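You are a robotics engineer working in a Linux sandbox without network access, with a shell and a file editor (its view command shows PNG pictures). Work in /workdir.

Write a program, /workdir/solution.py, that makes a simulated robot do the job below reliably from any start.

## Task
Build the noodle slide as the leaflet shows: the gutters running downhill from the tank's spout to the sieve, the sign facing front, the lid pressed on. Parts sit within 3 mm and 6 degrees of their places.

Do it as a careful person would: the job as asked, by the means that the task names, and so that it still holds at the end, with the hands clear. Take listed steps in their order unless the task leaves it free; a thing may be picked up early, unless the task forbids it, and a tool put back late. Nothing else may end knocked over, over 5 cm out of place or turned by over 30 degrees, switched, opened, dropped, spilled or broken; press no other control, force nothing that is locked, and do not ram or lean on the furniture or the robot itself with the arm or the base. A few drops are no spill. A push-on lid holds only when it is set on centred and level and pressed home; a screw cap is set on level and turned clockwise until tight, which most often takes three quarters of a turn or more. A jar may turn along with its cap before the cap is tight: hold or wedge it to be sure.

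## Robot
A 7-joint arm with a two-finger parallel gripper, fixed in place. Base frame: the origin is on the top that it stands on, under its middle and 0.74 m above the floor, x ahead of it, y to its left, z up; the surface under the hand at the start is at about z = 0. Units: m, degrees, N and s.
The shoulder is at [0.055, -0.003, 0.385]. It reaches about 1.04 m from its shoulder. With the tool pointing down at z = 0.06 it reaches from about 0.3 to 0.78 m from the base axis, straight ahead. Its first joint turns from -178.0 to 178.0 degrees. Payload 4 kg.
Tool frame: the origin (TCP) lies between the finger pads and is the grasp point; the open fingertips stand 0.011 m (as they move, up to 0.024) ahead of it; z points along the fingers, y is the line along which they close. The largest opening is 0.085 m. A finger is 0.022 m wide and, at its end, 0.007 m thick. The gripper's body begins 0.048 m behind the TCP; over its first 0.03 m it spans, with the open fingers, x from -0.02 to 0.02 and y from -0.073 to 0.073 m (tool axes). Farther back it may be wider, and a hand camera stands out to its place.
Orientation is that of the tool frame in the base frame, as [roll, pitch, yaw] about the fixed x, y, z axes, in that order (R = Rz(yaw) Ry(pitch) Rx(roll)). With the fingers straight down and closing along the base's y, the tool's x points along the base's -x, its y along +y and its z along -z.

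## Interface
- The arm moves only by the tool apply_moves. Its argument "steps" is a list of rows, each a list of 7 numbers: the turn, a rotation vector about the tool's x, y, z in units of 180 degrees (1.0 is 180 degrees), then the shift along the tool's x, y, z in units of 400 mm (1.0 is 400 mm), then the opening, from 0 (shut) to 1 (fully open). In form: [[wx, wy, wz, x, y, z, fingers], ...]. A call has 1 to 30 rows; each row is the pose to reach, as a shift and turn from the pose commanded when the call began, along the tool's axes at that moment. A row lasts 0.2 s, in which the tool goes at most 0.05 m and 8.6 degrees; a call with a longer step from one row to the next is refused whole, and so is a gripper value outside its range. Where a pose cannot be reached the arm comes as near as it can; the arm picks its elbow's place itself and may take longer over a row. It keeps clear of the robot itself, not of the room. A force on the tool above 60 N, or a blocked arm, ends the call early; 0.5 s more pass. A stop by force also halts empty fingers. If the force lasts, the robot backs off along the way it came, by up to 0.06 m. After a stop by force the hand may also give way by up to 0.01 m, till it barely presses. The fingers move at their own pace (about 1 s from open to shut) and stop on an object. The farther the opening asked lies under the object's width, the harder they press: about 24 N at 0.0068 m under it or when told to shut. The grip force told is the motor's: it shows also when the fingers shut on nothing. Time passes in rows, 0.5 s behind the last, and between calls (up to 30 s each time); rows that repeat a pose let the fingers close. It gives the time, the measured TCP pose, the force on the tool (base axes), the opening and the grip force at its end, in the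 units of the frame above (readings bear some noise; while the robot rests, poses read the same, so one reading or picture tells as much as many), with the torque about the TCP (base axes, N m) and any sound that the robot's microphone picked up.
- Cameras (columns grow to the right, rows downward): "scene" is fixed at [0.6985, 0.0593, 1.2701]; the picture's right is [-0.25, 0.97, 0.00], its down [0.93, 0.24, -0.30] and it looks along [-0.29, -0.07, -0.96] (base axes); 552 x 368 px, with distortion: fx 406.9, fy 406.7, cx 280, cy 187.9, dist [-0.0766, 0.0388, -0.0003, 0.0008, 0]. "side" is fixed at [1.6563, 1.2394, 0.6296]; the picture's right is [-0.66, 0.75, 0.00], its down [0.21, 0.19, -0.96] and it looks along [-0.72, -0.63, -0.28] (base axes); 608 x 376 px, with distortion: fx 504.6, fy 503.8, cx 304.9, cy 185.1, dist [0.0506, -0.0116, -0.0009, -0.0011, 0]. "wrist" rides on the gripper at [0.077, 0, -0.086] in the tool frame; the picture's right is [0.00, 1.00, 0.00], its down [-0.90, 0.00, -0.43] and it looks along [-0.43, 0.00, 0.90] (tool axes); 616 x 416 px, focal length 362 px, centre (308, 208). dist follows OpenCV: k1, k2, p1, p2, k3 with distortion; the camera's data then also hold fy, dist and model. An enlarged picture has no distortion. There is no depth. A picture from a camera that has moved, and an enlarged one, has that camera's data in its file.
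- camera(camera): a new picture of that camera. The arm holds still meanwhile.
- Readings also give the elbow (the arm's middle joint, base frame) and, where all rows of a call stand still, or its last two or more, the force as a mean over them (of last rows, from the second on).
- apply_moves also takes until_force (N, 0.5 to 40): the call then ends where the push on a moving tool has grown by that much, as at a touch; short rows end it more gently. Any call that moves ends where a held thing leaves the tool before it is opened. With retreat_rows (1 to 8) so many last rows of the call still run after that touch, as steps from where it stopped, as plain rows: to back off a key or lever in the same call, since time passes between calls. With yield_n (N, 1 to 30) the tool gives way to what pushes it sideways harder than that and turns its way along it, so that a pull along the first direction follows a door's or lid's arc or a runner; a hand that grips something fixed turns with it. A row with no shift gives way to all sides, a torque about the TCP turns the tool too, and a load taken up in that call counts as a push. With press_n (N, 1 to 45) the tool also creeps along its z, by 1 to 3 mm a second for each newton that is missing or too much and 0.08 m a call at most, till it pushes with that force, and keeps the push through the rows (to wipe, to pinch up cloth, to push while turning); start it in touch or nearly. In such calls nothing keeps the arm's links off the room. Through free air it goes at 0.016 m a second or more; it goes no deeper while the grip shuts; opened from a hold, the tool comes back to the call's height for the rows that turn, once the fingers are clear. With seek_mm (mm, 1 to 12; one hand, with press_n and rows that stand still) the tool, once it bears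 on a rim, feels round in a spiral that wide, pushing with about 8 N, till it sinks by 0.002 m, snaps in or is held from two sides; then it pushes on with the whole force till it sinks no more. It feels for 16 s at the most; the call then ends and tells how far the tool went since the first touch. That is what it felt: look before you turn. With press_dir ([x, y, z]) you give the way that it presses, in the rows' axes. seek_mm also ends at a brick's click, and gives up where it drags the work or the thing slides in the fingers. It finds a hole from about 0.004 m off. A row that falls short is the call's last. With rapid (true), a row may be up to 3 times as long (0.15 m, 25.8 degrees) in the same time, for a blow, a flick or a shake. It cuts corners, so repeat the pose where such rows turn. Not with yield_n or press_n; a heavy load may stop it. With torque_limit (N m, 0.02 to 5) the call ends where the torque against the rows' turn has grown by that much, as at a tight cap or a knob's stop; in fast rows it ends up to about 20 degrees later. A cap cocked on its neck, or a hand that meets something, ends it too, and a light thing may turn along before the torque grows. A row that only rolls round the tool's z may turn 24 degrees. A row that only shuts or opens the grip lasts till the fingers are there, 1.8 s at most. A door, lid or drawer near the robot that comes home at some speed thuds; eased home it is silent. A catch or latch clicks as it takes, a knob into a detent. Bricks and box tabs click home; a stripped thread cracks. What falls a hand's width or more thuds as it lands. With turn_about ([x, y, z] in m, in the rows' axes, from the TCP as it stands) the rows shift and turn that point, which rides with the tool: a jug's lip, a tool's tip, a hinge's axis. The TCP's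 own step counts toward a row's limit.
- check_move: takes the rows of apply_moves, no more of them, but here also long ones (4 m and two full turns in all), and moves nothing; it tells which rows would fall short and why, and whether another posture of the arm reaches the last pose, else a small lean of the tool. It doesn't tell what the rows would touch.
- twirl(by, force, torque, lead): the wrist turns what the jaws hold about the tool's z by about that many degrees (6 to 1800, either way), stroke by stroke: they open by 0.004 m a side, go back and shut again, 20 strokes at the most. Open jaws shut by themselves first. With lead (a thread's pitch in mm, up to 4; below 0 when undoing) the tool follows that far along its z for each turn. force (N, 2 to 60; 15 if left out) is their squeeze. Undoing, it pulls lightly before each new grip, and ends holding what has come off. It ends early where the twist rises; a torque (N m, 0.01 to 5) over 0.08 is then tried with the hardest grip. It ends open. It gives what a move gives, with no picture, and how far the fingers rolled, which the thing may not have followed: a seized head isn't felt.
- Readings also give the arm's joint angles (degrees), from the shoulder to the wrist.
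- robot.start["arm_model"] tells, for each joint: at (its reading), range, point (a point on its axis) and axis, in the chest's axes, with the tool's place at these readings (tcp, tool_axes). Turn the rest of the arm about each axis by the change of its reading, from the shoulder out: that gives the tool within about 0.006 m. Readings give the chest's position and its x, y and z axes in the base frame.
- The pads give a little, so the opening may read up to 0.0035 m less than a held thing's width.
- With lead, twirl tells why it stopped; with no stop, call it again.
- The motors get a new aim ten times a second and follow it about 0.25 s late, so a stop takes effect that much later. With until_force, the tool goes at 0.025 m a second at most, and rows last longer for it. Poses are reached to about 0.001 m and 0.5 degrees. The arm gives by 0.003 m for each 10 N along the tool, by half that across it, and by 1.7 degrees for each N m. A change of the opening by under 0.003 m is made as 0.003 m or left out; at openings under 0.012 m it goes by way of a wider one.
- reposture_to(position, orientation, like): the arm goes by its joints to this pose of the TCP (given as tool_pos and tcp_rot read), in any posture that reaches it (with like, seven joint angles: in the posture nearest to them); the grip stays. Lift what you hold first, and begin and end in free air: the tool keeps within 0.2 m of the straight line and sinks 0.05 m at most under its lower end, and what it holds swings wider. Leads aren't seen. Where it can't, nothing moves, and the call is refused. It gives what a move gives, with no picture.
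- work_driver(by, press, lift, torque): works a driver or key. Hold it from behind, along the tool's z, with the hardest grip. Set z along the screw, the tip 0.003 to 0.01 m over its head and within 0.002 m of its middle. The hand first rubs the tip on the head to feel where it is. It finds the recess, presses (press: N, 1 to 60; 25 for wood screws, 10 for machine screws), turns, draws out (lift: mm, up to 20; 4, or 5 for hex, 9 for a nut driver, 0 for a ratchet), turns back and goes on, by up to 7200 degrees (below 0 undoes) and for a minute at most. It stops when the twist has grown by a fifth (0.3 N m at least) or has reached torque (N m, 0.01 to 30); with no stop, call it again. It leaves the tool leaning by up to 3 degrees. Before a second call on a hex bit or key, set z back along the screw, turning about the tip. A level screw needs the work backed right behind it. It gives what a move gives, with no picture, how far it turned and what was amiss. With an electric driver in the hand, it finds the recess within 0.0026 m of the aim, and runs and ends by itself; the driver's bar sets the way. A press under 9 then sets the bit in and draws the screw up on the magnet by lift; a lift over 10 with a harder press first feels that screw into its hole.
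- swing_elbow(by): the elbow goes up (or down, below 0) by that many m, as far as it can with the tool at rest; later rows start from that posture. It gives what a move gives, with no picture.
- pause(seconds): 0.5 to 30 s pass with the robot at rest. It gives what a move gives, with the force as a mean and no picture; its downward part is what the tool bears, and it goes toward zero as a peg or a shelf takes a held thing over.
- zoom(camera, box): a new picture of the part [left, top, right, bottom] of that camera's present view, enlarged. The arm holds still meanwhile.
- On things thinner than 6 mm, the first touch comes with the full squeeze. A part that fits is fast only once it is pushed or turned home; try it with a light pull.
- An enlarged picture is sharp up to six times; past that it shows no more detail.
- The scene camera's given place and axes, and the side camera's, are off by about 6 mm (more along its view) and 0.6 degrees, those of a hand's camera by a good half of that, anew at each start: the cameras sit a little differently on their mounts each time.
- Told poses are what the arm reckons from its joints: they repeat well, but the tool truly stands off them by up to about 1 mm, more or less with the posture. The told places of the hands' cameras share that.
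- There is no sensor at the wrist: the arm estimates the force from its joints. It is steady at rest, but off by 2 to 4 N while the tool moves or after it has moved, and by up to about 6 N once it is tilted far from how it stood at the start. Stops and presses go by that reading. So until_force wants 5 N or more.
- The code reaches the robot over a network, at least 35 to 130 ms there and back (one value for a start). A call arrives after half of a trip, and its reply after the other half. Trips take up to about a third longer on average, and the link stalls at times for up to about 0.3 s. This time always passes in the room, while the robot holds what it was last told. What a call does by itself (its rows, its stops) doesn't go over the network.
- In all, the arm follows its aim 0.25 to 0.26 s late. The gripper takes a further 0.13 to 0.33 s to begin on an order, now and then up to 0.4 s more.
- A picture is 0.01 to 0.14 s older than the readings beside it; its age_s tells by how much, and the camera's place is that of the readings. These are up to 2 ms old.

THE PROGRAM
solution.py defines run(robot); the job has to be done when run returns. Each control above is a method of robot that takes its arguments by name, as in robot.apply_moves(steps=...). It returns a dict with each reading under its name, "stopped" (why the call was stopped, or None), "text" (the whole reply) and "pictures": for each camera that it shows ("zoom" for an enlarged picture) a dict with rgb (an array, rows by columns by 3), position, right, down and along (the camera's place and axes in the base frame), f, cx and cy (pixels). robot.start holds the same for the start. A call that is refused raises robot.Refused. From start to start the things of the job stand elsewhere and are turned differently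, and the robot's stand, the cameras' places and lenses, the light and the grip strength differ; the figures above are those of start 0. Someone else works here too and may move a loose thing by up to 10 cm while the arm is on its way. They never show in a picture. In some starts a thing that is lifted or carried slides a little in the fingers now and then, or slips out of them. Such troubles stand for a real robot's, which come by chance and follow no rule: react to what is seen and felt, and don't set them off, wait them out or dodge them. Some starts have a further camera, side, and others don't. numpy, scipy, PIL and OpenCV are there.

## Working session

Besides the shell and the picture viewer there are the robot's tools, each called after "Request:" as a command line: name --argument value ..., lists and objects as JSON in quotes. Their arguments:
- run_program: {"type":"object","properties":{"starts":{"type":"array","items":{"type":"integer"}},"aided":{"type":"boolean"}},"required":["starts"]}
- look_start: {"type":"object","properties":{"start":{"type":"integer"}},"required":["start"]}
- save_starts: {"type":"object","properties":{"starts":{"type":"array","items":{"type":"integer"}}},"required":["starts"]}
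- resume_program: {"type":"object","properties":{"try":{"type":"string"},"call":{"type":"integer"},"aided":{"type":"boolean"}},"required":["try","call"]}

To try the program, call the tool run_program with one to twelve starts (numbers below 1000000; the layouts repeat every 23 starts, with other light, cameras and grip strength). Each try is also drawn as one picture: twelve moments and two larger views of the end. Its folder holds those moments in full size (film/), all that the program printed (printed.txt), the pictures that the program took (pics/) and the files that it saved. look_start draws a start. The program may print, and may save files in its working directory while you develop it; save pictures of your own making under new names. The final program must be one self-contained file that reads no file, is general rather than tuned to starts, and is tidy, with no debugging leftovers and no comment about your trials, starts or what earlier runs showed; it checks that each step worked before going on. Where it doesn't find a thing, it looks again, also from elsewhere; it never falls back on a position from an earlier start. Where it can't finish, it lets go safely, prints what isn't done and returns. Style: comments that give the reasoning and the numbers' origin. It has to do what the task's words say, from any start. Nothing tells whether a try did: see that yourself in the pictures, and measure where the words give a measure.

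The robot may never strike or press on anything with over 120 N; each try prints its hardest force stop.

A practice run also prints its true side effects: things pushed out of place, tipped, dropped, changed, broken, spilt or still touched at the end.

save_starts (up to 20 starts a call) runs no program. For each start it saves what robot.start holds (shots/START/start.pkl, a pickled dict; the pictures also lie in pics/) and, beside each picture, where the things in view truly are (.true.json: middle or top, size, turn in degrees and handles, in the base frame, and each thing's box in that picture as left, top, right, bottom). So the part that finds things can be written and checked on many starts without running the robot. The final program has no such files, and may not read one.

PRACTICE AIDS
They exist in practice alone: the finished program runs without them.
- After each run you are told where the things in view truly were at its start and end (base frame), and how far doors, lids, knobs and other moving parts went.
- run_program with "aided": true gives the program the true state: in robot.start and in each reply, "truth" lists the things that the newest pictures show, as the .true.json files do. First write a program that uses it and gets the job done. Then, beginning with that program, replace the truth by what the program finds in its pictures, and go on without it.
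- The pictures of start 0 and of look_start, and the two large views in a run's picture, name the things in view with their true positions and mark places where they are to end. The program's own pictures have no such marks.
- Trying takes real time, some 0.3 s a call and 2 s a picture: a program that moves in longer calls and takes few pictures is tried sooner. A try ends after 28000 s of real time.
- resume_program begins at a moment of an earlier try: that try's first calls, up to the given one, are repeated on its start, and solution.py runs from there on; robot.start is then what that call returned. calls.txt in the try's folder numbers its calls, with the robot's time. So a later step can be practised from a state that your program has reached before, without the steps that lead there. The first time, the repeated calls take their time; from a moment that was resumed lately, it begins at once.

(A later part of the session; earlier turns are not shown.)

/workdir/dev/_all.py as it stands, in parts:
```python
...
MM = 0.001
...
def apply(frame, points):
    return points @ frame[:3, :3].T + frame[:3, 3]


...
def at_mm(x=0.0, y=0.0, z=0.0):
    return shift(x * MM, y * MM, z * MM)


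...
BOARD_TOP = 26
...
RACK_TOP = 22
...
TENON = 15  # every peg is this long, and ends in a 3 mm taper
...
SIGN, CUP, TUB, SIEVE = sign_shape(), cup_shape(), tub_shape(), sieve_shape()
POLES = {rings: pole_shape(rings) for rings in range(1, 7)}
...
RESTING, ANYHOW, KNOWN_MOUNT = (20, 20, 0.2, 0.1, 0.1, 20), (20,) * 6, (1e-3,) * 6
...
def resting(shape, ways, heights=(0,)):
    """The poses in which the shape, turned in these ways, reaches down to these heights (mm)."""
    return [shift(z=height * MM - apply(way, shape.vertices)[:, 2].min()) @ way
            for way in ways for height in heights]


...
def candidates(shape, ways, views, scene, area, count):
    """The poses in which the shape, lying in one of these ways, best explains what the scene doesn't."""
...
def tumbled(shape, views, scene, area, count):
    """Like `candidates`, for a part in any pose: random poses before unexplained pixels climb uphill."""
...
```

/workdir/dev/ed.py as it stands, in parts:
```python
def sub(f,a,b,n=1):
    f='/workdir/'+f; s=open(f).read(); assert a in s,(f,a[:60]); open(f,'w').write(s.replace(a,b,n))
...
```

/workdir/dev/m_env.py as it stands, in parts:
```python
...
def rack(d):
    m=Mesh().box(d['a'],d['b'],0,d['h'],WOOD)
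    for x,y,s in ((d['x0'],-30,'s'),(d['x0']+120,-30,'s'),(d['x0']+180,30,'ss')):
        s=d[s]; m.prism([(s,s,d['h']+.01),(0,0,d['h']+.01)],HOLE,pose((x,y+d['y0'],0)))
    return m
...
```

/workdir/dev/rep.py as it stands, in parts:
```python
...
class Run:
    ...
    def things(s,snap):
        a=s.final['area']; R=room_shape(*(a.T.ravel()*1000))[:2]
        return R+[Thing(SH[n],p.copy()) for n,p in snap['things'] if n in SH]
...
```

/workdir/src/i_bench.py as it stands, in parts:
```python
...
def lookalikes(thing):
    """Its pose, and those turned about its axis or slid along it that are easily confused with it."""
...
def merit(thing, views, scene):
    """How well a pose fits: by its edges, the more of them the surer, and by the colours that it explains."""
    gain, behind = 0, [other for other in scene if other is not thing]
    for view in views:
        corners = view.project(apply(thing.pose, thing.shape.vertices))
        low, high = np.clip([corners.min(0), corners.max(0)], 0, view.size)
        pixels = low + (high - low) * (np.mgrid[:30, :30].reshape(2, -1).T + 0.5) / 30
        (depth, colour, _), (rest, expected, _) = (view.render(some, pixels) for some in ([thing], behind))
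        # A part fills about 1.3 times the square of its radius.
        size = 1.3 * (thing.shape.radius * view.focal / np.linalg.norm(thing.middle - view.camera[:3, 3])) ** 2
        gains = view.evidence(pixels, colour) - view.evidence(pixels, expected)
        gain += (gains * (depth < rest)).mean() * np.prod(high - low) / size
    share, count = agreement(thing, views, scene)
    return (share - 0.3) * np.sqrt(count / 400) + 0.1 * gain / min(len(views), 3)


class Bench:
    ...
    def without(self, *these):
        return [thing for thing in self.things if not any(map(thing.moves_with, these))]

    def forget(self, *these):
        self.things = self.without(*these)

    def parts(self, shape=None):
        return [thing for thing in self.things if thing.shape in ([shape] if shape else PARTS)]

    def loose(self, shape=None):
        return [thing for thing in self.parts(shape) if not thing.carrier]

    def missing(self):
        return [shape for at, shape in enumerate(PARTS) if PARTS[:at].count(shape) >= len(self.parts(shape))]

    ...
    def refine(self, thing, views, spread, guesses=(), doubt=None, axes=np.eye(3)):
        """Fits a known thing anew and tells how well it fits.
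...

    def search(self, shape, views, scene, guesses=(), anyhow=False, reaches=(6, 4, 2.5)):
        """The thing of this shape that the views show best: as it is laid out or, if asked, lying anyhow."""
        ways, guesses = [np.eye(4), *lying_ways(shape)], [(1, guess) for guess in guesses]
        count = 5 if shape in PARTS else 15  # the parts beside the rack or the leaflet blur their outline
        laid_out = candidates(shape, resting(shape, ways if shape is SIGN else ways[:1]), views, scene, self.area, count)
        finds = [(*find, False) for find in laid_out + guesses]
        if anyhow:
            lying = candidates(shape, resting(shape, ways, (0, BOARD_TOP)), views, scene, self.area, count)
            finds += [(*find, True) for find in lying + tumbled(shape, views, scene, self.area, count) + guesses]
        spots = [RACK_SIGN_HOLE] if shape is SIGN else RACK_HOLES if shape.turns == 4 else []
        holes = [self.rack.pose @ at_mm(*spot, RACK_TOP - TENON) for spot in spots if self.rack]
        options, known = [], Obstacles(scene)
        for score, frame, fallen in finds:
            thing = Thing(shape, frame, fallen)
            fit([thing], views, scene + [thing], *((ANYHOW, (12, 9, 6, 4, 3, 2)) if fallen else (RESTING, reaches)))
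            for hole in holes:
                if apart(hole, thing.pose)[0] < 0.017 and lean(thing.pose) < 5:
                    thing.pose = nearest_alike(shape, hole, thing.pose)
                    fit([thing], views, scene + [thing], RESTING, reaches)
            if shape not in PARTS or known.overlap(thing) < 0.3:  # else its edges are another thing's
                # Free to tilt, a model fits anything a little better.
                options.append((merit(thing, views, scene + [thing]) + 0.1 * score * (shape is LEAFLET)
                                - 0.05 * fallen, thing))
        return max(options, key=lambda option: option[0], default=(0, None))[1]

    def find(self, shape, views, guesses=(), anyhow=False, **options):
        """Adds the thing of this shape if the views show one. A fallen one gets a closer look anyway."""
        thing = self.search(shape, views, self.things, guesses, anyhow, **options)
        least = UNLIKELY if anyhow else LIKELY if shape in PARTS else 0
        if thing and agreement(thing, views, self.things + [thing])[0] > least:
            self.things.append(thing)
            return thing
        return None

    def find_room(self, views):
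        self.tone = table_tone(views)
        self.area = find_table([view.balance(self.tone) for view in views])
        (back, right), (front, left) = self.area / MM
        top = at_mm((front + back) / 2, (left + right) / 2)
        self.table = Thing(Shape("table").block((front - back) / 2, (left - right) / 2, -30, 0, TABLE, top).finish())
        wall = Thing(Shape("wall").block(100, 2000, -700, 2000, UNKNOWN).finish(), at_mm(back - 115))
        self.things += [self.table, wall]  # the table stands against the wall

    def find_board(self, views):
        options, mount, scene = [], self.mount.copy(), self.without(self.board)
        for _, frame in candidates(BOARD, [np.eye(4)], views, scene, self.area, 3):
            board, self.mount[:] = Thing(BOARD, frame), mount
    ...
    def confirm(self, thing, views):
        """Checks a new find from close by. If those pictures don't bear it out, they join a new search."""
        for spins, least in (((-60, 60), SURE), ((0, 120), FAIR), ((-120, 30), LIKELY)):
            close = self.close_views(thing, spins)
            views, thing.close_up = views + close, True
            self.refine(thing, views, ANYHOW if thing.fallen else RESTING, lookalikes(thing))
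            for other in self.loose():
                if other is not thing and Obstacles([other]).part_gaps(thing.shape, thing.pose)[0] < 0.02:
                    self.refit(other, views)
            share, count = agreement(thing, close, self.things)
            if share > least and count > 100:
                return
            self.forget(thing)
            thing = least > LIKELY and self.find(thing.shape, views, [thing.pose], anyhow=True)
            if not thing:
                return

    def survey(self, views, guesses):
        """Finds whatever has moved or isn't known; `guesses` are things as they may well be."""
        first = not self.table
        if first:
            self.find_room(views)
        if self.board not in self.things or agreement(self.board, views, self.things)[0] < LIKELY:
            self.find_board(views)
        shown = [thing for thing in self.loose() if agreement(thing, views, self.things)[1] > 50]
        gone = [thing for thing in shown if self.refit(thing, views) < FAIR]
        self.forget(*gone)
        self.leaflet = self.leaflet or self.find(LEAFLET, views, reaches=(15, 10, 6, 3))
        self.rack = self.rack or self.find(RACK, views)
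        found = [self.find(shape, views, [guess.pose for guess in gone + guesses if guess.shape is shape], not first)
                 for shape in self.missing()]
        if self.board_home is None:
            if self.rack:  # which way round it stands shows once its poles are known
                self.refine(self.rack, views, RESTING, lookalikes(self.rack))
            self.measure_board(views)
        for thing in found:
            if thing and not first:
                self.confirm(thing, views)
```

```bash
cd /workdir && export OMP_NUM_THREADS=1 OPENBLAS_NUM_THREADS=1; python - <<'E'
import sys; sys.path.insert(0,'dev')
from ed import *
f='src/i_bench.py'
sub(f,'''    """How well a pose fits: by its edges, the more of them the surer, and by the colours that it explains."""''','''    """How well a pose fits: by its edges, the more of them the surer, by the colours that it explains,
    and by not reaching into the table, which would hide the misfit."""''')
sub(f,'''    return (share - 0.3) * np.sqrt(count / 400) + 0.1 * gain / min(len(views), 3)''','''    sunk = max(-apply(thing.pose, thing.shape.vertices)[:, 2].min() / MM - 5, 0)
    return (share - 0.3) * np.sqrt(count / 400) + 0.1 * gain / min(len(views), 3) - 0.02 * sunk''')
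sub(f,'''    def search(self, shape, views, scene, guesses=(), anyhow=False, reaches=(6, 4, 2.5)):''','''    def search(self, shape, views, scene, guesses=(), anyhow=False, reaches=(6, 4, 2.5), near=None):''')
sub(f,'''        laid_out = candidates(shape, resting(shape, ways if shape is SIGN else ways[:1]), views, scene, self.area, count)
''','''        where = views, scene, self.area if near is None else near[:2] + [[-0.06], [0.06]], count
        laid_out = candidates(shape, resting(shape, ways if shape is SIGN else ways[:1]), *where)
''')
sub(f,'''            lying = candidates(shape, resting(shape, ways, (0, BOARD_TOP)), views, scene, self.area, count)
            finds += [(*find, True) for find in lying + tumbled(shape, views, scene, self.area, count) + guesses]
''','''            lying = candidates(shape, resting(shape, ways, (0, BOARD_TOP)), *where)
            finds += [(*find, True) for find in lying + tumbled(shape, *where) + guesses]
''')
sub(f,'''        holes = [self.rack.pose @ at_mm(*spot, RACK_TOP - TENON) for spot in spots if self.rack]
''','''        racks = lookalikes(self.rack) if self.rack else []
        holes = [rack @ at_mm(*spot, RACK_TOP - TENON) for rack in racks for spot in spots]
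''')
sub(f,'''            self.things.append(thing)
            return thing
        return None
''','''            self.things.append(thing)
            self.check_length(thing, views)
            return thing
        return None

    def check_length(self, thing, views):
        """Poles differ in nothing else: the next longer or shorter one takes a pole's place if it fits better."""
        scene = self.without(thing)
        rivals = [self.search(shape, views, scene, [thing.pose], thing.fallen, near=thing.middle)
                  for shape in POLES.values() if thing.shape.turns == 4
                  and 0 < abs(shape.height - thing.shape.height) < 0.05 and self.parts(shape) == self.loose(shape)]
        best = max([thing, *filter(None, rivals)], key=lambda option: merit(option, views, scene + [option]))
        if best is not thing:
            self.forget(*self.parts(best.shape))
            thing.shape, thing.pose, thing.fallen = best.shape, best.pose, best.fallen
''')
sub(f,'''            self.refine(thing, views, ANYHOW if thing.fallen else RESTING, lookalikes(thing))
            for other''','''            self.refine(thing, views, ANYHOW if thing.fallen else RESTING, lookalikes(thing))
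            self.check_length(thing, views)
            for other''')
sub(f,'''                 for shape in self.missing()]''','''                 for shape in self.missing() if shape in self.missing()]''')
sub(f,'''            if thing and not first:''','''            if thing in self.things and not first:''')
E
(python dev/t_first.py 023_start46 023_start50 021_start7 > /tmp/f1.txt 2>&1 &) ; python dev/t_first.py 022_start33 022_start24 022_start25 2>&1 | tail -20; sleep 5; cat /tmp/f1.txt;  python dev/rep.py a 023_start46 783 787 832 836
```

```text
022_start33 10 29s BAD ['no 4-ring pole', 'no 6-ring pole', '(sign 7mm 1)'] low 2-ring pole:0.50/273
022_start24 1 30s BAD ['no 1-ring pole', 'no 2-ring pole', '3-ring pole 85mm 6', 'no 4-ring pole', 'no 6-ring pole'] low
022_start25 2 29s BAD ['no 4-ring pole', 'no 6-ring pole'] low
023_start46 0 28s BAD ['no 4-ring pole', 'no 6-ring pole'] low
023_start50 4 29s BAD ['no 4-ring pole', 'no 6-ring pole'] low
/021_start7 7 31s BAD ['no 4-ring pole', 'no 6-ring pole', '(sign 7mm 0)'] low
```

```bash
cd /workdir && export OMP_NUM_THREADS=1 OPENBLAS_NUM_THREADS=1; sed -i 's/near\[:2\] + \[\[-0.06\], \[0.06\]\]/near[:2] + [[-0.03], [0.03]]/' src/i_bench.py
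(python dev/t_first.py 023_start46 023_start50 021_start7 > /tmp/f1.txt 2>&1 &) ; python dev/t_first.py 022_start33 022_start24 022_start25 2>&1 | tail -20; sleep 5; cat /tmp/f1.txt
```

```text
022_start33 10 34s BAD ['(sign 7mm 1)'] low
022_start24 1 33s ok  low
022_start25 2 35s ok  low
023_start46 0 32s BAD ['no 2-ring pole'] low
023_start50 4 34s ok  low
/021_start7 7 37s BAD ['(sign 7mm 0)'] low
```

View /workdir/view/a.png

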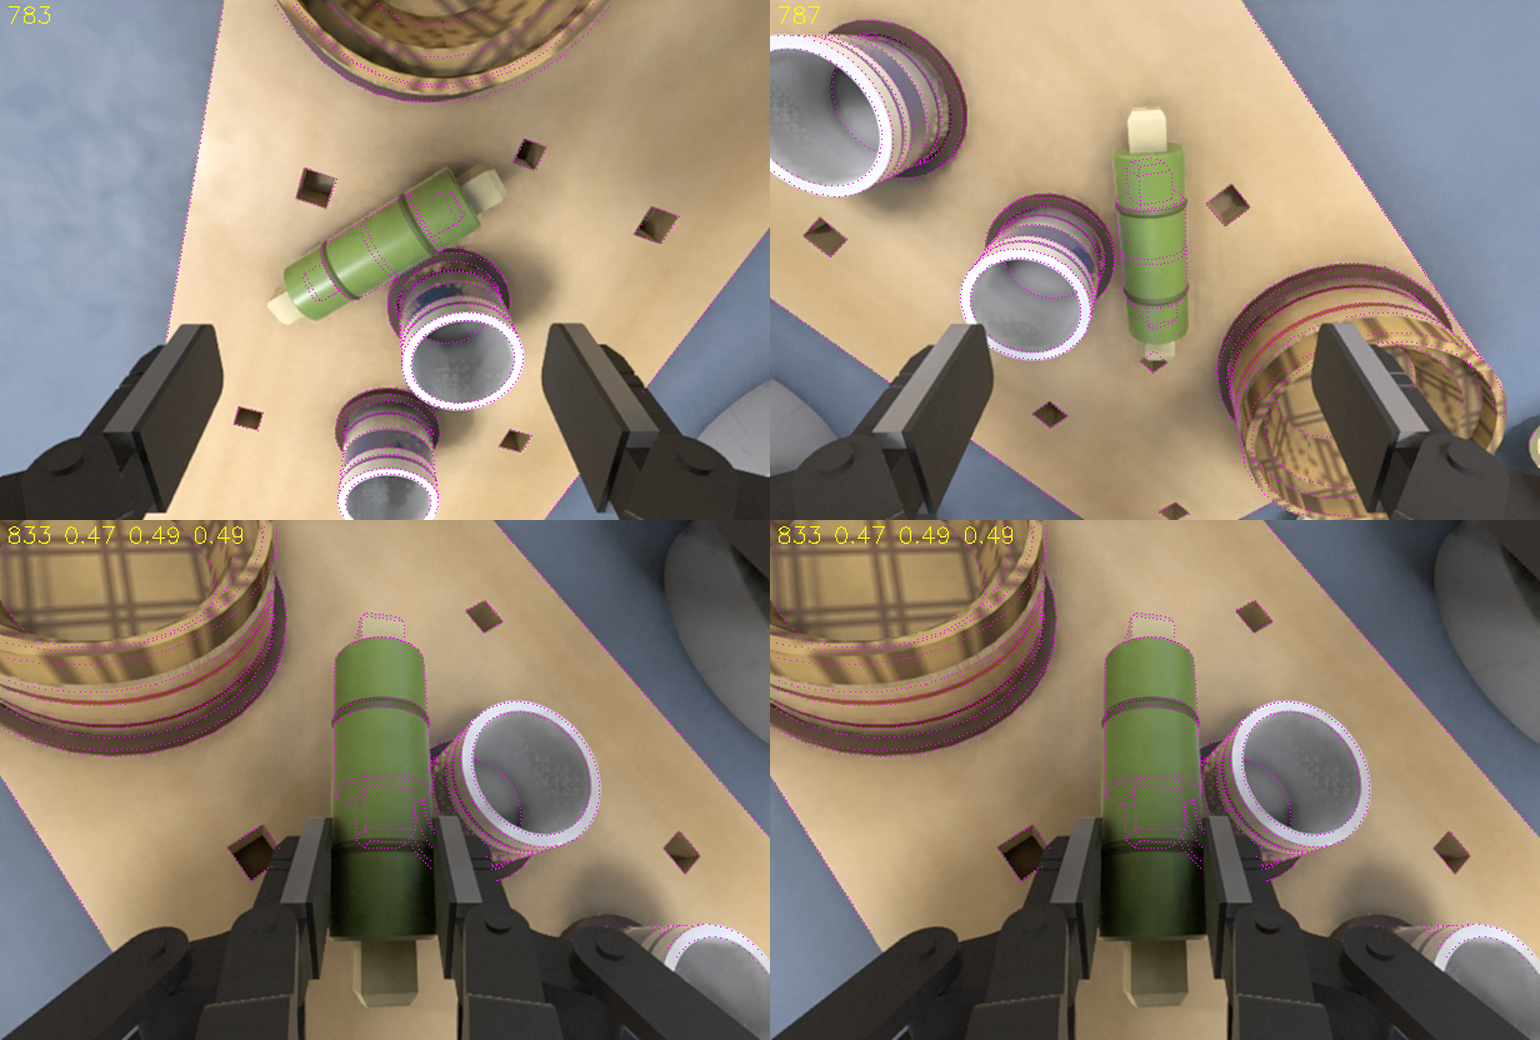

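```bash
cd /workdir && for s in 47 48 49; do python dev/odd.py 023_start$s | grep -E "==|TROUBLE|NOTE" | grep -v -E "wander|stock done" | cut -c1-125; done
```

```text
== 023_start47
 1 #48 PUT NOTE FORCED DROP cup [0.37 0.03 0.1 ]
 1 #51 PUT !! TROUBLE in travel it has slipped out of the fingers
 1 #76 PUT NOTE search cup 6 merit 1.36 agree 0.66 614 True [0.37 0.022 0.065] lean 160 T [-0.7 -0. 9.6] yaw 0.0 tilt 13
 1 #83 PUT NOTE search cup 8 merit 1.88 agree 0.58 1324 True [0.37 0.022 0.06 ] lean 162 T [-0.9 0.4 4.9] yaw 0.0 tilt 13
 1 #91 PUT NOTE search cup 10 merit 2.23 agree 0.50 2243 False [0.37 0.022 0.061] lean 163 T [-1.1 -0.3 5.9] yaw 0.0 tilt 13
 1 #126 PUT NOTE search cup 6 merit 1.38 agree 0.63 701 True [0.371 0.021 0.065] lean 164 T [ 0.4 -0.5 10.3] yaw 0.0 tilt 13
 1 #136 PUT NOTE search cup 8 merit 1.78 agree 0.53 1382 False [0.371 0.022 0.064] lean 161 T [-0.4 -0.2 8.6] yaw 0.0 tilt 13
 1 #142 PUT NOTE search cup 10 merit 2.24 agree 0.51 2465 True [0.371 0.02 0.063] lean 167 T [-0.4 -2. 8.3] yaw 0.0 tilt 13
 2 #151 PUT NOTE detour table [131.0 -575.0 24.5 | 69.3 69.3 69.3]
 2 #171 PUT !! TROUBLE in put it isn't in the fingers as it was
 2 #180 PUT !! TROUBLE in put it isn't in the fingers as it was
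 2 #183 PUT !! TROUBLE in put it isn't in the fingers as it was
 2 #186 PUT NOTE set down
 3 #209 PUT NOTE detour table [415.0 285.0 10.4 | 15.1 -26.1 -117.8]
 3 #217 PICK !! TROUBLE in grasp it isn't where it was
 3 #244 PICK NOTE search cup 6 merit 1.73 agree 0.80 390 True [ 0.151 -0.574 0.023] lean 89 T [ 0.6 -0.5 -2.2] yaw 0.0 tilt 9
 4 #254 PICK NOTE detour table [-25.0 545.0 10.4 | 15.1 -26.1 -117.8]
 7 #319 PUT NOTE FORCED DROP cup [0.25 0.13 0.08]
 9 #370 PUT NOTE FORCED DROP sieve [ 0.46 -0.01 0.14]
 9 #373 PUT !! TROUBLE in travel it has slipped out of the fingers
 9 #395 PUT NOTE search sieve 6 merit 2.05 agree 0.71 1572 True [ 0.457 -0.055 0.044] lean 0 T [-0.1 0.6 -0.4] yaw 0.0 tilt 0
 17 #592 PUT !! TROUBLE in travel stopped in row 5: the held thing left the tool; the commanded pose is now the measured one
 17 #615 PUT NOTE search gutter 6 merit 0.74 agree 0.84 270 True [ 0.097 -0.455 0.021] lean 81 T [0.3 0.2 0.5] yaw 1.1 tilt 8
 18 #626 PUT NOTE detour 2p [434.2 74.9 111.1 | -0.0 -0.0 1.3]
 21 #721 PUT NOTE FORCED DROP gutter [0.42 0.03 0.22]
 21 #724 PUT !! TROUBLE in travel it has slipped out of the fingers
 21 #748 PUT NOTE search gutter 6 merit 1.04 agree 0.76 873 True [0.369 0.008 0.093] lean 54 T [-1.4 0.7 -0.2] yaw 0.3 tilt 5
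 21 #762 PUT NOTE straighten gutter
 21 #774 PICK !! TROUBLE in recheck the gutter on the 2p sat askew
 23 #836 PUT NOTE FORCED DROP gutter [ 0.24 -0.44 0.17]
 23 #839 PUT !! TROUBLE in travel it has slipped out of the fingers
 23 #863 PUT NOTE search gutter 6 merit 0.89 agree 0.74 567 True [ 0.362 -0.417 0.018] lean 87 T [-0. 0.3 -2.2] yaw -0.6 tilt
 24 #872 PUT NOTE detour table [215.0 -575.0 5.8 | 18.1 -10.5 -59.4]
 26 #938 PUT NOTE FORCED DROP gutter [ 0.41 -0.41 0.34]
 26 #941 PUT !! TROUBLE in travel it has slipped out of the fingers
 26 #963 PUT NOTE search gutter 6 merit 1.10 agree 0.85 356 True [ 0.117 -0.466 0.016] lean 175 T [-0.5 0.1 -0.8] yaw 0.5 til
 27 #975 PUT NOTE dig gutter [ 0.116 -0.466 0.017] -> gutter
 27 #975 PUT NOTE detour table [467.7 -375.0 17.8 | 81.0 -21.7 -24.5]
 29 #1043 PUT NOTE FORCED DROP tank [ 0.43 -0.44 0.29]
 29 #1046 PUT !! TROUBLE in travel it has slipped out of the fingers
 29 #1068 PUT NOTE search tank 6 merit 1.10 agree 0.84 256 True [ 0.435 -0.617 0.022] lean 89 
 30 #1079 PUT NOTE detour table [-45.0 558.2 28.3 | -50.5 79.3 -50.5]
 33 #1170 PUT NOTE FORCED DROP lid [0.47 0.3 0.4 ]
 33 #1173 PUT !! TROUBLE in travel it has slipped out of the fingers
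 33 #1194 PUT NOTE search lid 6 merit 1.89 agree 0.88 249 False [0.471 0.299 0.014] lean 0 
== 023_start48
 1 #47 PUT NOTE FORCED DROP cup [ 0.48 -0.06 0.1 ]
 1 #50 PUT !! TROUBLE in travel it has slipped out of the fingers
 1 #76 PUT NOTE search cup 6 merit 1.56 agree 0.72 800 False [ 0.474 -0.051 0.024] lean 0 T [ 0.1 -0.2 0.1] yaw 0.0 tilt 0
 3 #118 PUT NOTE FORCED DROP cup [0.38 0.02 0.1 ]
 3 #121 PUT !! TROUBLE in travel it has slipped out of the fingers
 3 #145 PUT NOTE search cup 6 merit 1.63 agree 0.68 851 True [0.374 0.015 0.053] lean 4 T [-0.7 -0.9 2.9] yaw 0.0 tilt 0
 6 #207 PICK !! TROUBLE in feel it has slipped out of the fingers
 6 #231 PICK NOTE search sieve 6 merit 2.04 agree 0.72 879 False [0.349 0.452 0.018] lean 0 T [0.1 0.1 0.1] yaw 0.0 tilt 0
 7 #251 PUT NOTE FORCED DROP sieve [0.3 0.48 0.11]
 7 #254 PUT !! TROUBLE in travel it has slipped out of the fingers
 7 #281 PUT NOTE search sieve 6 merit 2.03 agree 0.73 869 False [0.341 0.463 0.018] lean 0 T [0.3 0.7 0. ] yaw 0.0 tilt 0
 10 #357 PUT NOTE FORCED DROP 2p [0.38 0.09 0.15]
 10 #363 PUT !! TROUBLE in put it has swung round in the fingers
 12 #434 PUT NOTE FORCED DROP 3p [0.22 0.32 0.2 ]
 12 #438 PUT !! TROUBLE in travel it has slipped out of the fingers
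 12 #461 PUT NOTE search 3p 6 merit 0.90 agree 0.76 444 True [0.511 0.431 0.013] lean 90 T [ 0.9 0.2 -0.8] yaw -0.2 tilt 90
 14 #508 PUT NOTE FORCED DROP 4p [0.24 0.04 0.35]
 14 #511 PUT !! TROUBLE in travel it has slipped out of the fingers
 14 #535 PUT NOTE search 4p 6 merit 0.89 agree 0.69 940 False [0.237 0.037 0.108] lean 0 T [-0. 0.2 -0.5] yaw -1.9 tilt 0
 15 #555 PUT NOTE FORCED DROP 5p [ 0.22 -0.11 0.43]
 15 #558 PUT !! TROUBLE in travel it has slipped out of the fingers
 15 #582 PUT NOTE search 5p 6 merit 0.87 agree 0.83 675 True [ 0.159 -0.067 0.092] lean 122 T [-0.6 -0.1 0.6] yaw 0.3 tilt 59
 20 #718 PUT NOTE FORCED DROP gutter [0.37 0.08 0.24]
 20 #721 PUT !! TROUBLE in travel it has slipped out of the fingers
 20 #745 PUT NOTE search gutter 6 merit 0.77 agree 0.71 656 True [0.34 0.094 0.098] lean 67 T [-0.3 -0.5 -1. ] yaw -0.3 tilt 
 20 #765 PUT NOTE recheck 3p in its hole LOOSE
 27 #887 PUT NOTE dig sign [-0.054 0.304 0.009] -> sign
 27 #887 PUT NOTE detour table [336.3 -515.6 13.4 | 30.3 113.0 108.2]
 28 #920 PUT NOTE detour rack [139.6 270.3 7.6 | 0.1 0.5 90.0]
 30 #987 PUT !! TROUBLE in travel it has slipped out of the fingers
 30 #1009 PUT NOTE search lid 6 merit 0.19 agree 0.17 117 True [0.605 0.49 0.023] lean 137 
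 30 #1029 PUT NOTE search lid 6 merit 0.10 agree 0.83 12 True [-0.047 -0.141 0.012] lean 102 
 30 #1040 PUT NOTE search lid 8 merit 0.16 agree 0.37 224 True [-0.014 -0.347 0.178] lean 133 
 30 #1047 PUT NOTE search lid 10 merit 0.15 agree 0.44 65 True [-0.099 0.028 0.017] lean 97 
 30 #1073 PUT NOTE search lid 6 merit 0.13 agree 0.34 66 True [-0.009 -0.348 0.193] lean 97 
 30 #1086 PUT NOTE search lid 8 merit 0.18 agree 0.10 312 True [-0.073 -0.485 0.126] lean 160 
 31 #1086 PUT !! TROUBLE in choose it isn't to be found
 31 #1112 PUT NOTE search lid 6 merit 0.18 agree 0.29 49 True [ 0.022 -0.194 0.13 ] lean 118 
 31 #1121 PUT NOTE search lid 8 merit 0.10 agree 0.19 79 False [-0.084 0.025 0.014] lean 0 
 31 #1141 PUT NOTE search lid 6 merit 0.02 agree 0.28 79 True [ 0.091 -0.273 0.066] lean 139 
 31 #1154 PUT NOTE search lid 8 merit -0.01 agree 0.21 99 True [0.003 0.633 0.078] lean 76 
 31 #1167 PUT NOTE search lid 10 merit 0.03 agree 0.18 193 True [ 0.504 -0.366 0.246] lean 112 
 31 #1188 PUT NOTE search lid 6 merit 0.08 agree 0.17 191 True [0.61 0.47 0.02] lean 131 
 32 #1188 PUT !! TROUBLE in choose it isn't to be found
 32 #1208 PUT NOTE search lid 6 merit 0.08 agree 0.95 6 True [-0.053 -0.148 0.014] lean 140 
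 32 #1219 PUT NOTE search lid 8 merit 0.07 agree 0.24 279 True [ 0.065 -0.294 0.044] lean 58 
 32 #1226 PUT NOTE search lid 10 merit 0.19 agree 0.32 277 True [-0.016 -0.34 0.199] lean 111 
 32 #1255 PUT NOTE search lid 6 merit -0.02 agree 0.27 24 False [ 0.029 -0.723 0.014] lean 0 
 32 #1265 PUT NOTE search lid 8 merit 0.04 agree 0.12 234 True [ 0.018 -0.649 0.091] lean 62 
 32 #1287 PUT NOTE search lid 6 merit 0.13 agree 0.92 15 True [-0.068 -0.154 0.018] lean 134 
 32 #1298 PUT NOTE search lid 8 merit 0.08 agree 0.21 42 True [-0.098 -0.324 0.02 ] lean 112 
 32 #1312 PUT NOTE search lid 10 merit 0.11 agree 0.28 41 False [-0.097 -0.325 0.022] lean 104 
 33 #1319 PUT !! TROUBLE in choose it isn't to be found
 33 #1346 PUT NOTE search lid 6 merit 0.03 agree 0.18 192 True [ 0.53 -0.393 0.195] lean 146 
 33 #1365 PUT NOTE search lid 6 merit 0.11 agree 0.06 195 True [-0.058 0.661 0.012] lean 116 
 33 #1384 PUT NOTE search lid 6 merit 0.12 agree 0.98 11 True [-0.055 -0.145 0.015] lean 134 
 33 #1395 PUT NOTE search lid 8 merit 0.20 agree 0.34 160 True [-0.027 -0.34 0.183] lean 147 
 33 #1404 PUT NOTE search lid 10 merit 0.20 agree 0.35 259 False [-0.028 -0.34 0.182] lean 147 
 34 #1411 PUT !! TROUBLE in choose it isn't to be found
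 34 #1437 PUT NOTE search lid 6 merit 0.07 agree 0.15 105 True [-0.081 0.645 -0.006] lean 130 
 34 #1457 PUT NOTE search lid 6 merit 0.08 agree 0.96 6 True [-0.069 -0.164 0.015] lean 141 
 34 #1464 PUT NOTE search lid 8 merit 0.03 agree 0.25 447 True [ 0.065 -0.28 0.057] lean 87 
 34 #1471 PUT NOTE search lid 10 merit 0.17 agree 0.34 280 True [-0.026 -0.342 0.181] lean 135 
 34 #1502 PUT NOTE search lid 6 merit 0.05 agree 0.20 205 True [ 0.503 -0.401 0.248] lean 120 
 35 #1512 PUT !! TROUBLE in choose it isn't to be found
 35 #1537 PUT NOTE search lid 6 merit 0.10 agree 0.17 125 True [-0.028 0.642 -0.007] lean 121 
 35 #1556 PUT NOTE search lid 6 merit 0.12 agree 1.00 11 True [-0.053 -0.135 0.014] lean 134 
 35 #1568 PUT NOTE search lid 8 merit 0.09 agree 0.17 259 True [-0.013 -0.344 0.194] lean 77 
 35 #1591 PUT NOTE search lid 6 merit 0.07 agree 0.11 135 True [-0.071 0.653 -0.008] lean 143 
 36 #1591 PUT !! TROUBLE in choose it isn't to be found
 36 #1612 PUT NOTE search lid 6 merit 0.14 agree 1.00 13 True [-0.062 -0.139 0.018] lean 134 
 36 #1619 PUT NOTE search lid 8 merit 0.08 agree 0.14 126 True [0.604 0.477 0.018] lean 85 
 36 #1641 PUT NOTE search lid 6 merit -0.02 agree 0.08 113 True [0. 0.643 0.041] lean 145 
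 36 #1673 PUT NOTE search lid 6 merit 0.12 agree 0.08 178 True [-0.063 0.657 -0.009] lean 147 
 37 #1673 PUT !! TROUBLE in choose it isn't to be found
== 023_start49
 1 #48 PUT NOTE FORCED DROP cup [0.46 0.29 0.1 ]
 1 #51 PUT !! TROUBLE in travel it has slipped out of the fingers
 1 #75 PUT NOTE search cup 6 merit 1.02 agree 0.67 511 False [0.455 0.286 0.024] lean 0 T [-0.4 -1. 0.1] yaw 0.0 tilt 0
 4 #143 PUT NOTE FORCED DROP tub [0.37 0.16 0.1 ]
 4 #146 PUT !! TROUBLE in travel it has slipped out of the fingers
 4 #169 PUT NOTE search tub 6 merit 2.33 agree 0.68 1597 True [0.352 0.192 0.037] lean 20 T [-0.7 -0.3 1.8] yaw 0.0 tilt 20
 6 #212 PUT NOTE FORCED DROP sieve [0.28 0.43 0.14]
 6 #215 PUT !! TROUBLE in travel it has slipped out of the fingers
 6 #239 PUT NOTE search sieve 6 merit 2.02 agree 0.71 960 False [0.289 0.429 0.018] lean 0 T [-1.3 -0.6 0.3] yaw 0.0 tilt 0
 10 #334 PUT NOTE FORCED DROP 3p [0.32 0.25 0.23]
 10 #337 PUT !! TROUBLE in travel it has slipped out of the fingers
 10 #362 PUT NOTE search 3p 6 merit 0.60 agree 0.66 580 False [0.32 0.253 0.077] lean 0 T [-0.2 0.1 -0.5] yaw 1.4 tilt 0
 13 #438 PUT NOTE FORCED DROP 5p [0.43 0.07 0.31]
 13 #441 PUT !! TROUBLE in travel it has slipped out of the fingers
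 13 #463 PUT NOTE search 5p 6 merit 0.78 agree 0.72 863 True [0.427 0.068 0.143] lean 0 T [-0.1 0.7 -0.7] yaw -2.3 tilt 0
 16 #528 PUT NOTE FORCED DROP gutter [ 0.29 -0.02 0.23]
 16 #531 PUT !! TROUBLE in travel it has slipped out of the fingers
 16 #555 PUT NOTE search gutter 6 merit 1.01 agree 0.75 865 True [ 0.326 -0.032 0.05 ] lean 78 T [-0.7 -0.7 0.6] yaw 0.2 tilt
 16 #571 PUT NOTE recheck 1p in its hole LOOSE
 17 #588 PUT !! TROUBLE in go the hand or its load touched something
 18 #639 PUT NOTE dig gutter [ 0.319 -0.029 0.049] -> gutter
 18 #639 PUT NOTE detour table [332.3 440.0 17.8 | 27.6 102.9 116.3]
 24 #781 PUT NOTE detour 6p [452.7 120.4 271.3 | 0.3 -0.2 173.9]
 27 #861 PUT NOTE dig sign [0.187 0.584 0.009] -> sign
 27 #861 PUT NOTE detour table [321.3 -515.6 13.4 | 30.3 113.0 108.2]
 28 #889 PUT NOTE detour rack [139.6 329.6 7.0 | -0.0 0.0 90.0]
```

```bash
cd /workdir && awk '/^STEP lid/{p=1} p{print; n++} n>32{exit}' runs/023_start48/log.txt | cut -c1-200; for s in 50 51; do python dev/odd.py 023_start$s | grep -E "==|TROUBLE|NOTE" | grep -v -E "wander|stock done|slipped out" | cut -c1-125 | head -70; done
```

```text
STEP lid pressed on the tank cpu 320
 PICK lid [504.9 498.6 -0.3 | -0.0 0.0 -14.6] width 17.8 opening 36 polar [48.26  0.67  0.04 -0.    0.02 -2.88]
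  #971 t=1975.8 n=3  [0.3019, -0.1294, 0.2605] F [-1.6, -1.2, 0.8] gap 0.0359 q [ -3  17  27 120  -4  56  24]  
  #972 t=1978.8 n=12  [0.523, 0.0886, 0.1872] F [-2.1, -1.6, 0.9] gap 0.0359 q [20 40 14 92 -9 54 14]  
  #973 t=1982.3 n=15  [0.5061, 0.4989, 0.114] F [-0.9, -0.3, 1.0] gap 0.0359 q [50 66  7 49 -7 65  1]  
  #974 t=1983.7 n=4 {'until_force': 15} [0.5058, 0.498, 0.115] F [-1.4, -0.2, 1.3] gap 0.0359 q [50 66  7 50 -7 65  1]  
  #975 t=1985.1 n=4 {'until_force': 15} [0.5059, 0.498, 0.115] F [-1.4, -0.2, 1.3] gap 0.0359 q [50 66  7 50 -7 65  1]  
  #976 t=1986.4 n=4 {'until_force': 15} [0.5049, 0.4981, 0.1139] F [-1.7, -0.1, 1.3] gap 0.0359 q [50 66  7 50 -7 65  1]  
   at [-0.1 -0.6 -0.0 | 0.2 0.1 -0.1]
  #977 camera 
   refine lid q=0.82 [0.0 -0.6 -0.0 | -0.0 -0.0 -1.0] 
  #978 t=1988.0 n=4 {'until_force': 15} [0.5049, 0.4981, 0.114] F [-1.7, -0.1, 1.3] gap 0.0359 q [50 66  7 50 -7 65  1]  
  #979 t=1992.2 n=18 {'until_force': 8} [0.505, 0.4976, 0.039] F [-2.2, -0.6, 2.7] gap 0.0359 q [51 72  7 50 -7 58  0]  
   feel False left [0.0 -0.5 0.1 | 0.0 -0.3 -0.1]
  #980 camera 
   refine lid q=0.80 [-0.1 -0.0 -0.0 | 0.0 -0.0 1.5] 
  #981 t=1994.1 n=3  [0.5051, 0.4977, 0.0394] F [-2.1, -0.5, 3.0] gap 0.0177 q [51 72  7 50 -7 58  0]  
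  #982 t=1996.5 n=9 {'until_force': 25} [0.5052, 0.4979, 0.0695] F [-1.5, -0.9, 0.6] gap 0.0177 q [51 69  7 51 -7 60  0]  
   feel False left [0.2 0.0 0.4 | 0.0 -0.1 -0.0]
  #983 camera 
   refine lid q=0.83 [0.3 0.1 0.2 | 0.6 -0.2 1.4] 
 PUT lid on tank 1
  #984 t=2000.0 n=9  [0.4992, 0.4909, 0.2339] F [-1.3, -1.4, 0.6] gap 0.0177 q [50 57  6 47 -5 76  0]  
  #985 t=2002.3 n=9  [0.4921, 0.4837, 0.3996] F [-2.0, -0.8, 1.6] gap 0.0177 q [ 49  55   6  20  -5 105  -2]  
  #986 t=2006.7 n=19  [0.4613, 0.0807, 0.4074] F [-1.3, 0.0, 1.2] gap 0.0173 q [25 14 17 90 -4 76  4]  
  #987 t=2007.9 n=12  [0.4287, 0.0244, 0.4075] F [-1.0, 0.1, 0.4] gap 0.0 q [21  9 20 97 -3 74  4] stopped in row 4: the held thing left th heard: thud, thud
!! TROUBLE in travel it has slipped out of the fingers
  #988 pause 
 STOCK
  #989 t=2012.8 n=4  [0.4286, 0.0241, 0.4405] F [-1.7, -1.3, 1.0] gap 0.0 q [21  8 20 92 -3 80  3]  
  #990 t=2015.4 n=10  [0.3692, 0.2774, 0.4802] F [-1.4, -1.0, 1.0] gap 0.0 q [43  8  0 84  1 80 -6]  
  #991 t=2018.2 n=11  [0.1396, 0.4534, 0.5194] F [-1.2, -0.9, 2.0] gap 0.0 q [ 67  10 -18  77   7  78 -15]  
  #992 t=2019.5 n=4 {'until_force': 15} [0.14, 0.4532, 0.5194] F [-1.1, -0.9, 2.0] gap 0.0 q [ 67  10 -18  77   7  78 -15]  
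== 023_start50
 2 #66 PICK !! TROUBLE in grasp the hand touched something on its way in
 2 #89 PICK NOTE search cup 6 merit 1.36 agree 0.62 663 False [0.551 0.295 0.024] lean 0 T [ 0.7 -0.3 0.1] yaw 0.0 tilt 0
 3 #108 PUT NOTE FORCED DROP cup [0.55 0.3 0.09]
 3 #136 PUT NOTE search cup 6 merit 1.68 agree 0.64 685 False [0.554 0.288 0.024] lean 0 T [0.1 0.6 0.1] yaw 0.0 tilt 0
 5 #177 PUT NOTE FORCED DROP tub [0.45 0.21 0.1 ]
 5 #203 PUT NOTE search tub 6 merit 2.18 agree 0.62 1295 True [0.435 0.236 0.031] lean 15 T [-0. 0.5 -0.1] yaw 0.0 tilt 15
 7 #246 PUT NOTE FORCED DROP sieve [ 0.43 -0.01 0.14]
 7 #273 PUT NOTE search sieve 6 merit 2.39 agree 0.71 1686 True [ 0.424 -0.056 0.044] lean 1 T [ 0.5 0.2 -0.3] yaw 0.0 tilt 0
 10 #342 PUT NOTE FORCED DROP 2p [0.39 0.12 0.15]
 10 #349 PUT !! TROUBLE in go the arm doesn't get there
 10 #350 PUT !! TROUBLE in put the hand can't put it there as it holds it
 10 #350 PUT !! TROUBLE in put the hand can't put it there as it holds it
 10 #355 PUT NOTE set down
 10 #377 PUT NOTE search 2p 6 merit 1.00 agree 0.78 544 True [0.365 0.07 0.057] lean 118 T [ 0. -0.3 -0.8] yaw -1.0 tilt 62
 19 #593 PUT NOTE FORCED DROP gutter [ 0.45 -0.19 0.21]
 19 #620 PUT NOTE search gutter 6 merit 1.25 agree 0.77 1032 True [ 0.415 -0.206 0.082] lean 10 T [-0.1 -0.1 0.9] yaw 0.3 til
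 23 #703 PUT NOTE detour rack [199.7 270.5 7.0 | -0.1 -0.0 -179.9]
== 023_start51
 1 #46 PUT NOTE FORCED DROP cup [0.34 0.03 0.1 ]
 1 #53 PUT !! TROUBLE in put it isn't in the fingers as it was
 1 #65 PUT !! TROUBLE in go the arm doesn't get there
 1 #81 PUT !! TROUBLE in go the arm doesn't get there
 1 #86 PUT NOTE set down
 1 #109 PUT NOTE search cup 6 merit 1.43 agree 0.69 646 False [ 0.262 -0.294 0.024] lean 0 T [0.5 0.2 0.1] yaw 0.0 tilt 0
 3 #154 PUT NOTE FORCED DROP cup [ 0.32 -0.13 0.1 ]
 3 #180 PUT NOTE search cup 6 merit 1.44 agree 0.63 693 True [ 0.314 -0.133 0.066] lean 177 T [-0.8 0.4 10.8] yaw 0.0 tilt 0
 4 #189 PUT NOTE detour table [420.8 408.0 24.5 | 52.4 -90.7 -90.7]
 5 #213 PUT NOTE detour table [-20.0 340.0 10.4 | 25.0 0.0 0.0]
 5 #219 PICK !! TROUBLE in grasp it isn't where it was
 5 #242 PICK NOTE search cup 6 merit 1.45 agree 0.78 382 True [0.394 0.42 0.024] lean 89 T [-0.3 -1.1 -0.6] yaw 0.0 tilt 90
 9 #336 PUT NOTE FORCED DROP 1p [0.25 0.02 0.16]
 9 #362 PUT NOTE search 1p 6 merit 0.89 agree 0.79 350 True [ 0.232 -0.02 0.04 ] lean 90 T [ 0.1 0.5 -0.6] yaw 0.2 tilt 90
 10 #368 PUT NOTE dig 1p [ 0.232 -0.02 0.041] -> 1p
 10 #368 PUT NOTE detour table [321.2 487.5 14.8 | 29.6 110.4 110.4]
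 11 #391 PUT NOTE detour table [307.5 538.8 14.8 | 80.9 46.7 46.7]
 12 #420 PICK !! TROUBLE in grasp the hand touched something on its way in
 14 #488 PUT NOTE FORCED DROP 2p [ 0.25 -0.12 0.21]
 14 #515 PUT NOTE search 2p 6 merit 0.82 agree 0.73 586 True [ 0.247 -0.12 0.084] lean 0 T [-0.7 0.1 -0.2] yaw -2.2 tilt 0
 16 #555 PUT NOTE FORCED DROP 3p [0.4 0.06 0.23]
 16 #581 PUT NOTE search 3p 6 merit 1.14 agree 0.81 782 True [ 0.411 -0.032 0.041] lean 90 T [-0.1 -0.1 -0.5] yaw 1.4 tilt 90
 17 #589 PUT NOTE detour rack [199.4 270.0 7.5 | 0.0 0.0 90.0]
 19 #651 PUT NOTE FORCED DROP 4p [0.41 0.1 0.24]
 19 #657 PUT !! TROUBLE in put it isn't in the fingers as it was
 19 #681 PUT NOTE search 4p 6 merit 0.91 agree 0.82 555 True [0.482 0.354 0.015] lean 90 T [-0.5 0.1 0.5] yaw 0.0 tilt 90
 20 #690 PUT NOTE detour rack [199.4 390.2 7.0 | 0.3 0.2 90.3]
 22 #749 PUT NOTE FORCED DROP 5p [0.35 0.15 0.31]
 22 #774 PUT NOTE search 5p 6 merit 1.05 agree 0.81 861 True [0.286 0.133 0.091] lean 90 T [-0.4 -0.2 0.6] yaw 0.2 tilt 90
 22 #788 PUT NOTE recheck sieve in the tub LOOSE
 23 #794 PUT NOTE dig 5p [0.286 0.133 0.091] -> 5p
 23 #794 PUT NOTE dig sieve [0.258 0.125 0.058] -> 5p
 23 #794 PUT NOTE detour table [418.8 601.8 14.8 | 87.8 -23.5 -23.5]
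 25 #836 PUT NOTE detour rack [140.0 390.0 7.2 | 0.2 0.2 90.2]
 31 #1031 PUT NOTE FORCED DROP gutter [ 0.46 -0.24 0.27]
 31 #1056 PUT NOTE search gutter 6 merit 1.16 agree 0.79 860 True [ 0.496 -0.268 0.019] lean 83 T [-0.2 -0.2 -1.2] yaw -0.0 t
 32 #1065 PUT NOTE detour table [349.0 521.0 17.8 | 81.0 21.7 24.5]
 34 #1127 PUT NOTE FORCED DROP gutter [0.38 0.48 0.15]
 34 #1155 PUT NOTE search gutter 6 merit 0.80 agree 0.90 278 True [0.311 0.59 0.017] lean 175 T [-0.2 0.3 -0.4] yaw 0.6 tilt 
 35 #1164 PUT NOTE dig gutter [0.311 0.59 0.017] -> gutter
 35 #1164 PUT NOTE detour table [432.7 -380.0 17.8 | 81.0 -21.7 -24.5]
 36 #1191 PUT NOTE detour table [380.0 340.0 5.8 | 15.7 -15.7 -89.0]
 40 #1272 PUT NOTE dig sign [-0.003 0.497 0.009] -> sign
 40 #1272 PUT NOTE detour table [487.3 -440.0 13.4 | 71.1 -71.1 -68.1]
 40 #1288 PUT NOTE FORCED DROP sign [0.6 0.02 0.09]
 40 #1315 PUT NOTE search sign 6 merit -0.01 agree 0.26 37 False [-0.106 -0.408 0.02 ] lean 90 
 40 #1322 PUT NOTE search sign 8 merit 0.22 agree 0.58 225 False [-0.071 -0.473 0.02 ] lean 90 
 40 #1328 PUT NOTE search sign 10 merit 0.04 agree 0.31 477 False [-0.07 -0.441 0.02 ] lean 90 
 40 #1355 PUT NOTE search sign 6 merit -0.00 agree 0.31 58 False [-0.121 0.181 0.02 ] lean 90 
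 40 #1363 PUT NOTE search sign 8 merit 0.01 agree 0.32 95 True [-0.112 -0.05 0.03 ] lean 99 
 40 #1377 PUT NOTE search sign 10 merit -0.10 agree 0.19 295 False [-0.102 -0.001 0.037] lean 110 
 40 #1400 PUT NOTE search sign 6 merit 0.07 agree 0.55 30 True [-0.112 -0.423 0.02 ] lean 84 
 40 #1414 PUT NOTE search sign 8 merit 0.20 agree 0.54 234 False [-0.071 -0.515 0.02 ] lean 90 
 40 #1420 PUT NOTE search sign 10 merit 0.03 agree 0.31 463 False [-0.071 -0.515 0.02 ] lean 90 
 41 #1429 PUT !! TROUBLE in choose it isn't to be found
 41 #1454 PUT NOTE search sign 6 merit -0.05 agree 0.17 87 False [ 0.068 -0.335 0.02 ] lean 90 
 41 #1473 PUT NOTE search sign 6 merit 0.02 agree 0.31 39 True [-0.086 -0.464 0.04 ] lean 85 
 42 #1480 PUT NOTE dig sign [-0.068 -0.441 0.05 ] -> None
 42 #1480 PUT !! TROUBLE in choose there is no way to take hold of it
 43 #1504 PUT NOTE dig sign [-0.068 -0.441 0.05 ] -> None
 43 #1504 PUT !! TROUBLE in choose there is no way to take hold of it
 44 #1523 PUT NOTE dig sign [-0.068 -0.441 0.05 ] -> None
 44 #1523 PUT !! TROUBLE in choose there is no way to take hold of it
 45 #1543 PUT NOTE dig sign [-0.068 -0.441 0.05 ] -> None
 45 #1543 PUT !! TROUBLE in choose there is no way to take hold of it
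 46 #1562 PUT NOTE dig sign [-0.068 -0.441 0.05 ] -> None
 46 #1562 PUT !! TROUBLE in choose there is no way to take hold of it
 47 #1582 PUT NOTE dig sign [-0.068 -0.441 0.05 ] -> None
 47 #1582 PUT !! TROUBLE in choose there is no way to take hold of it
```

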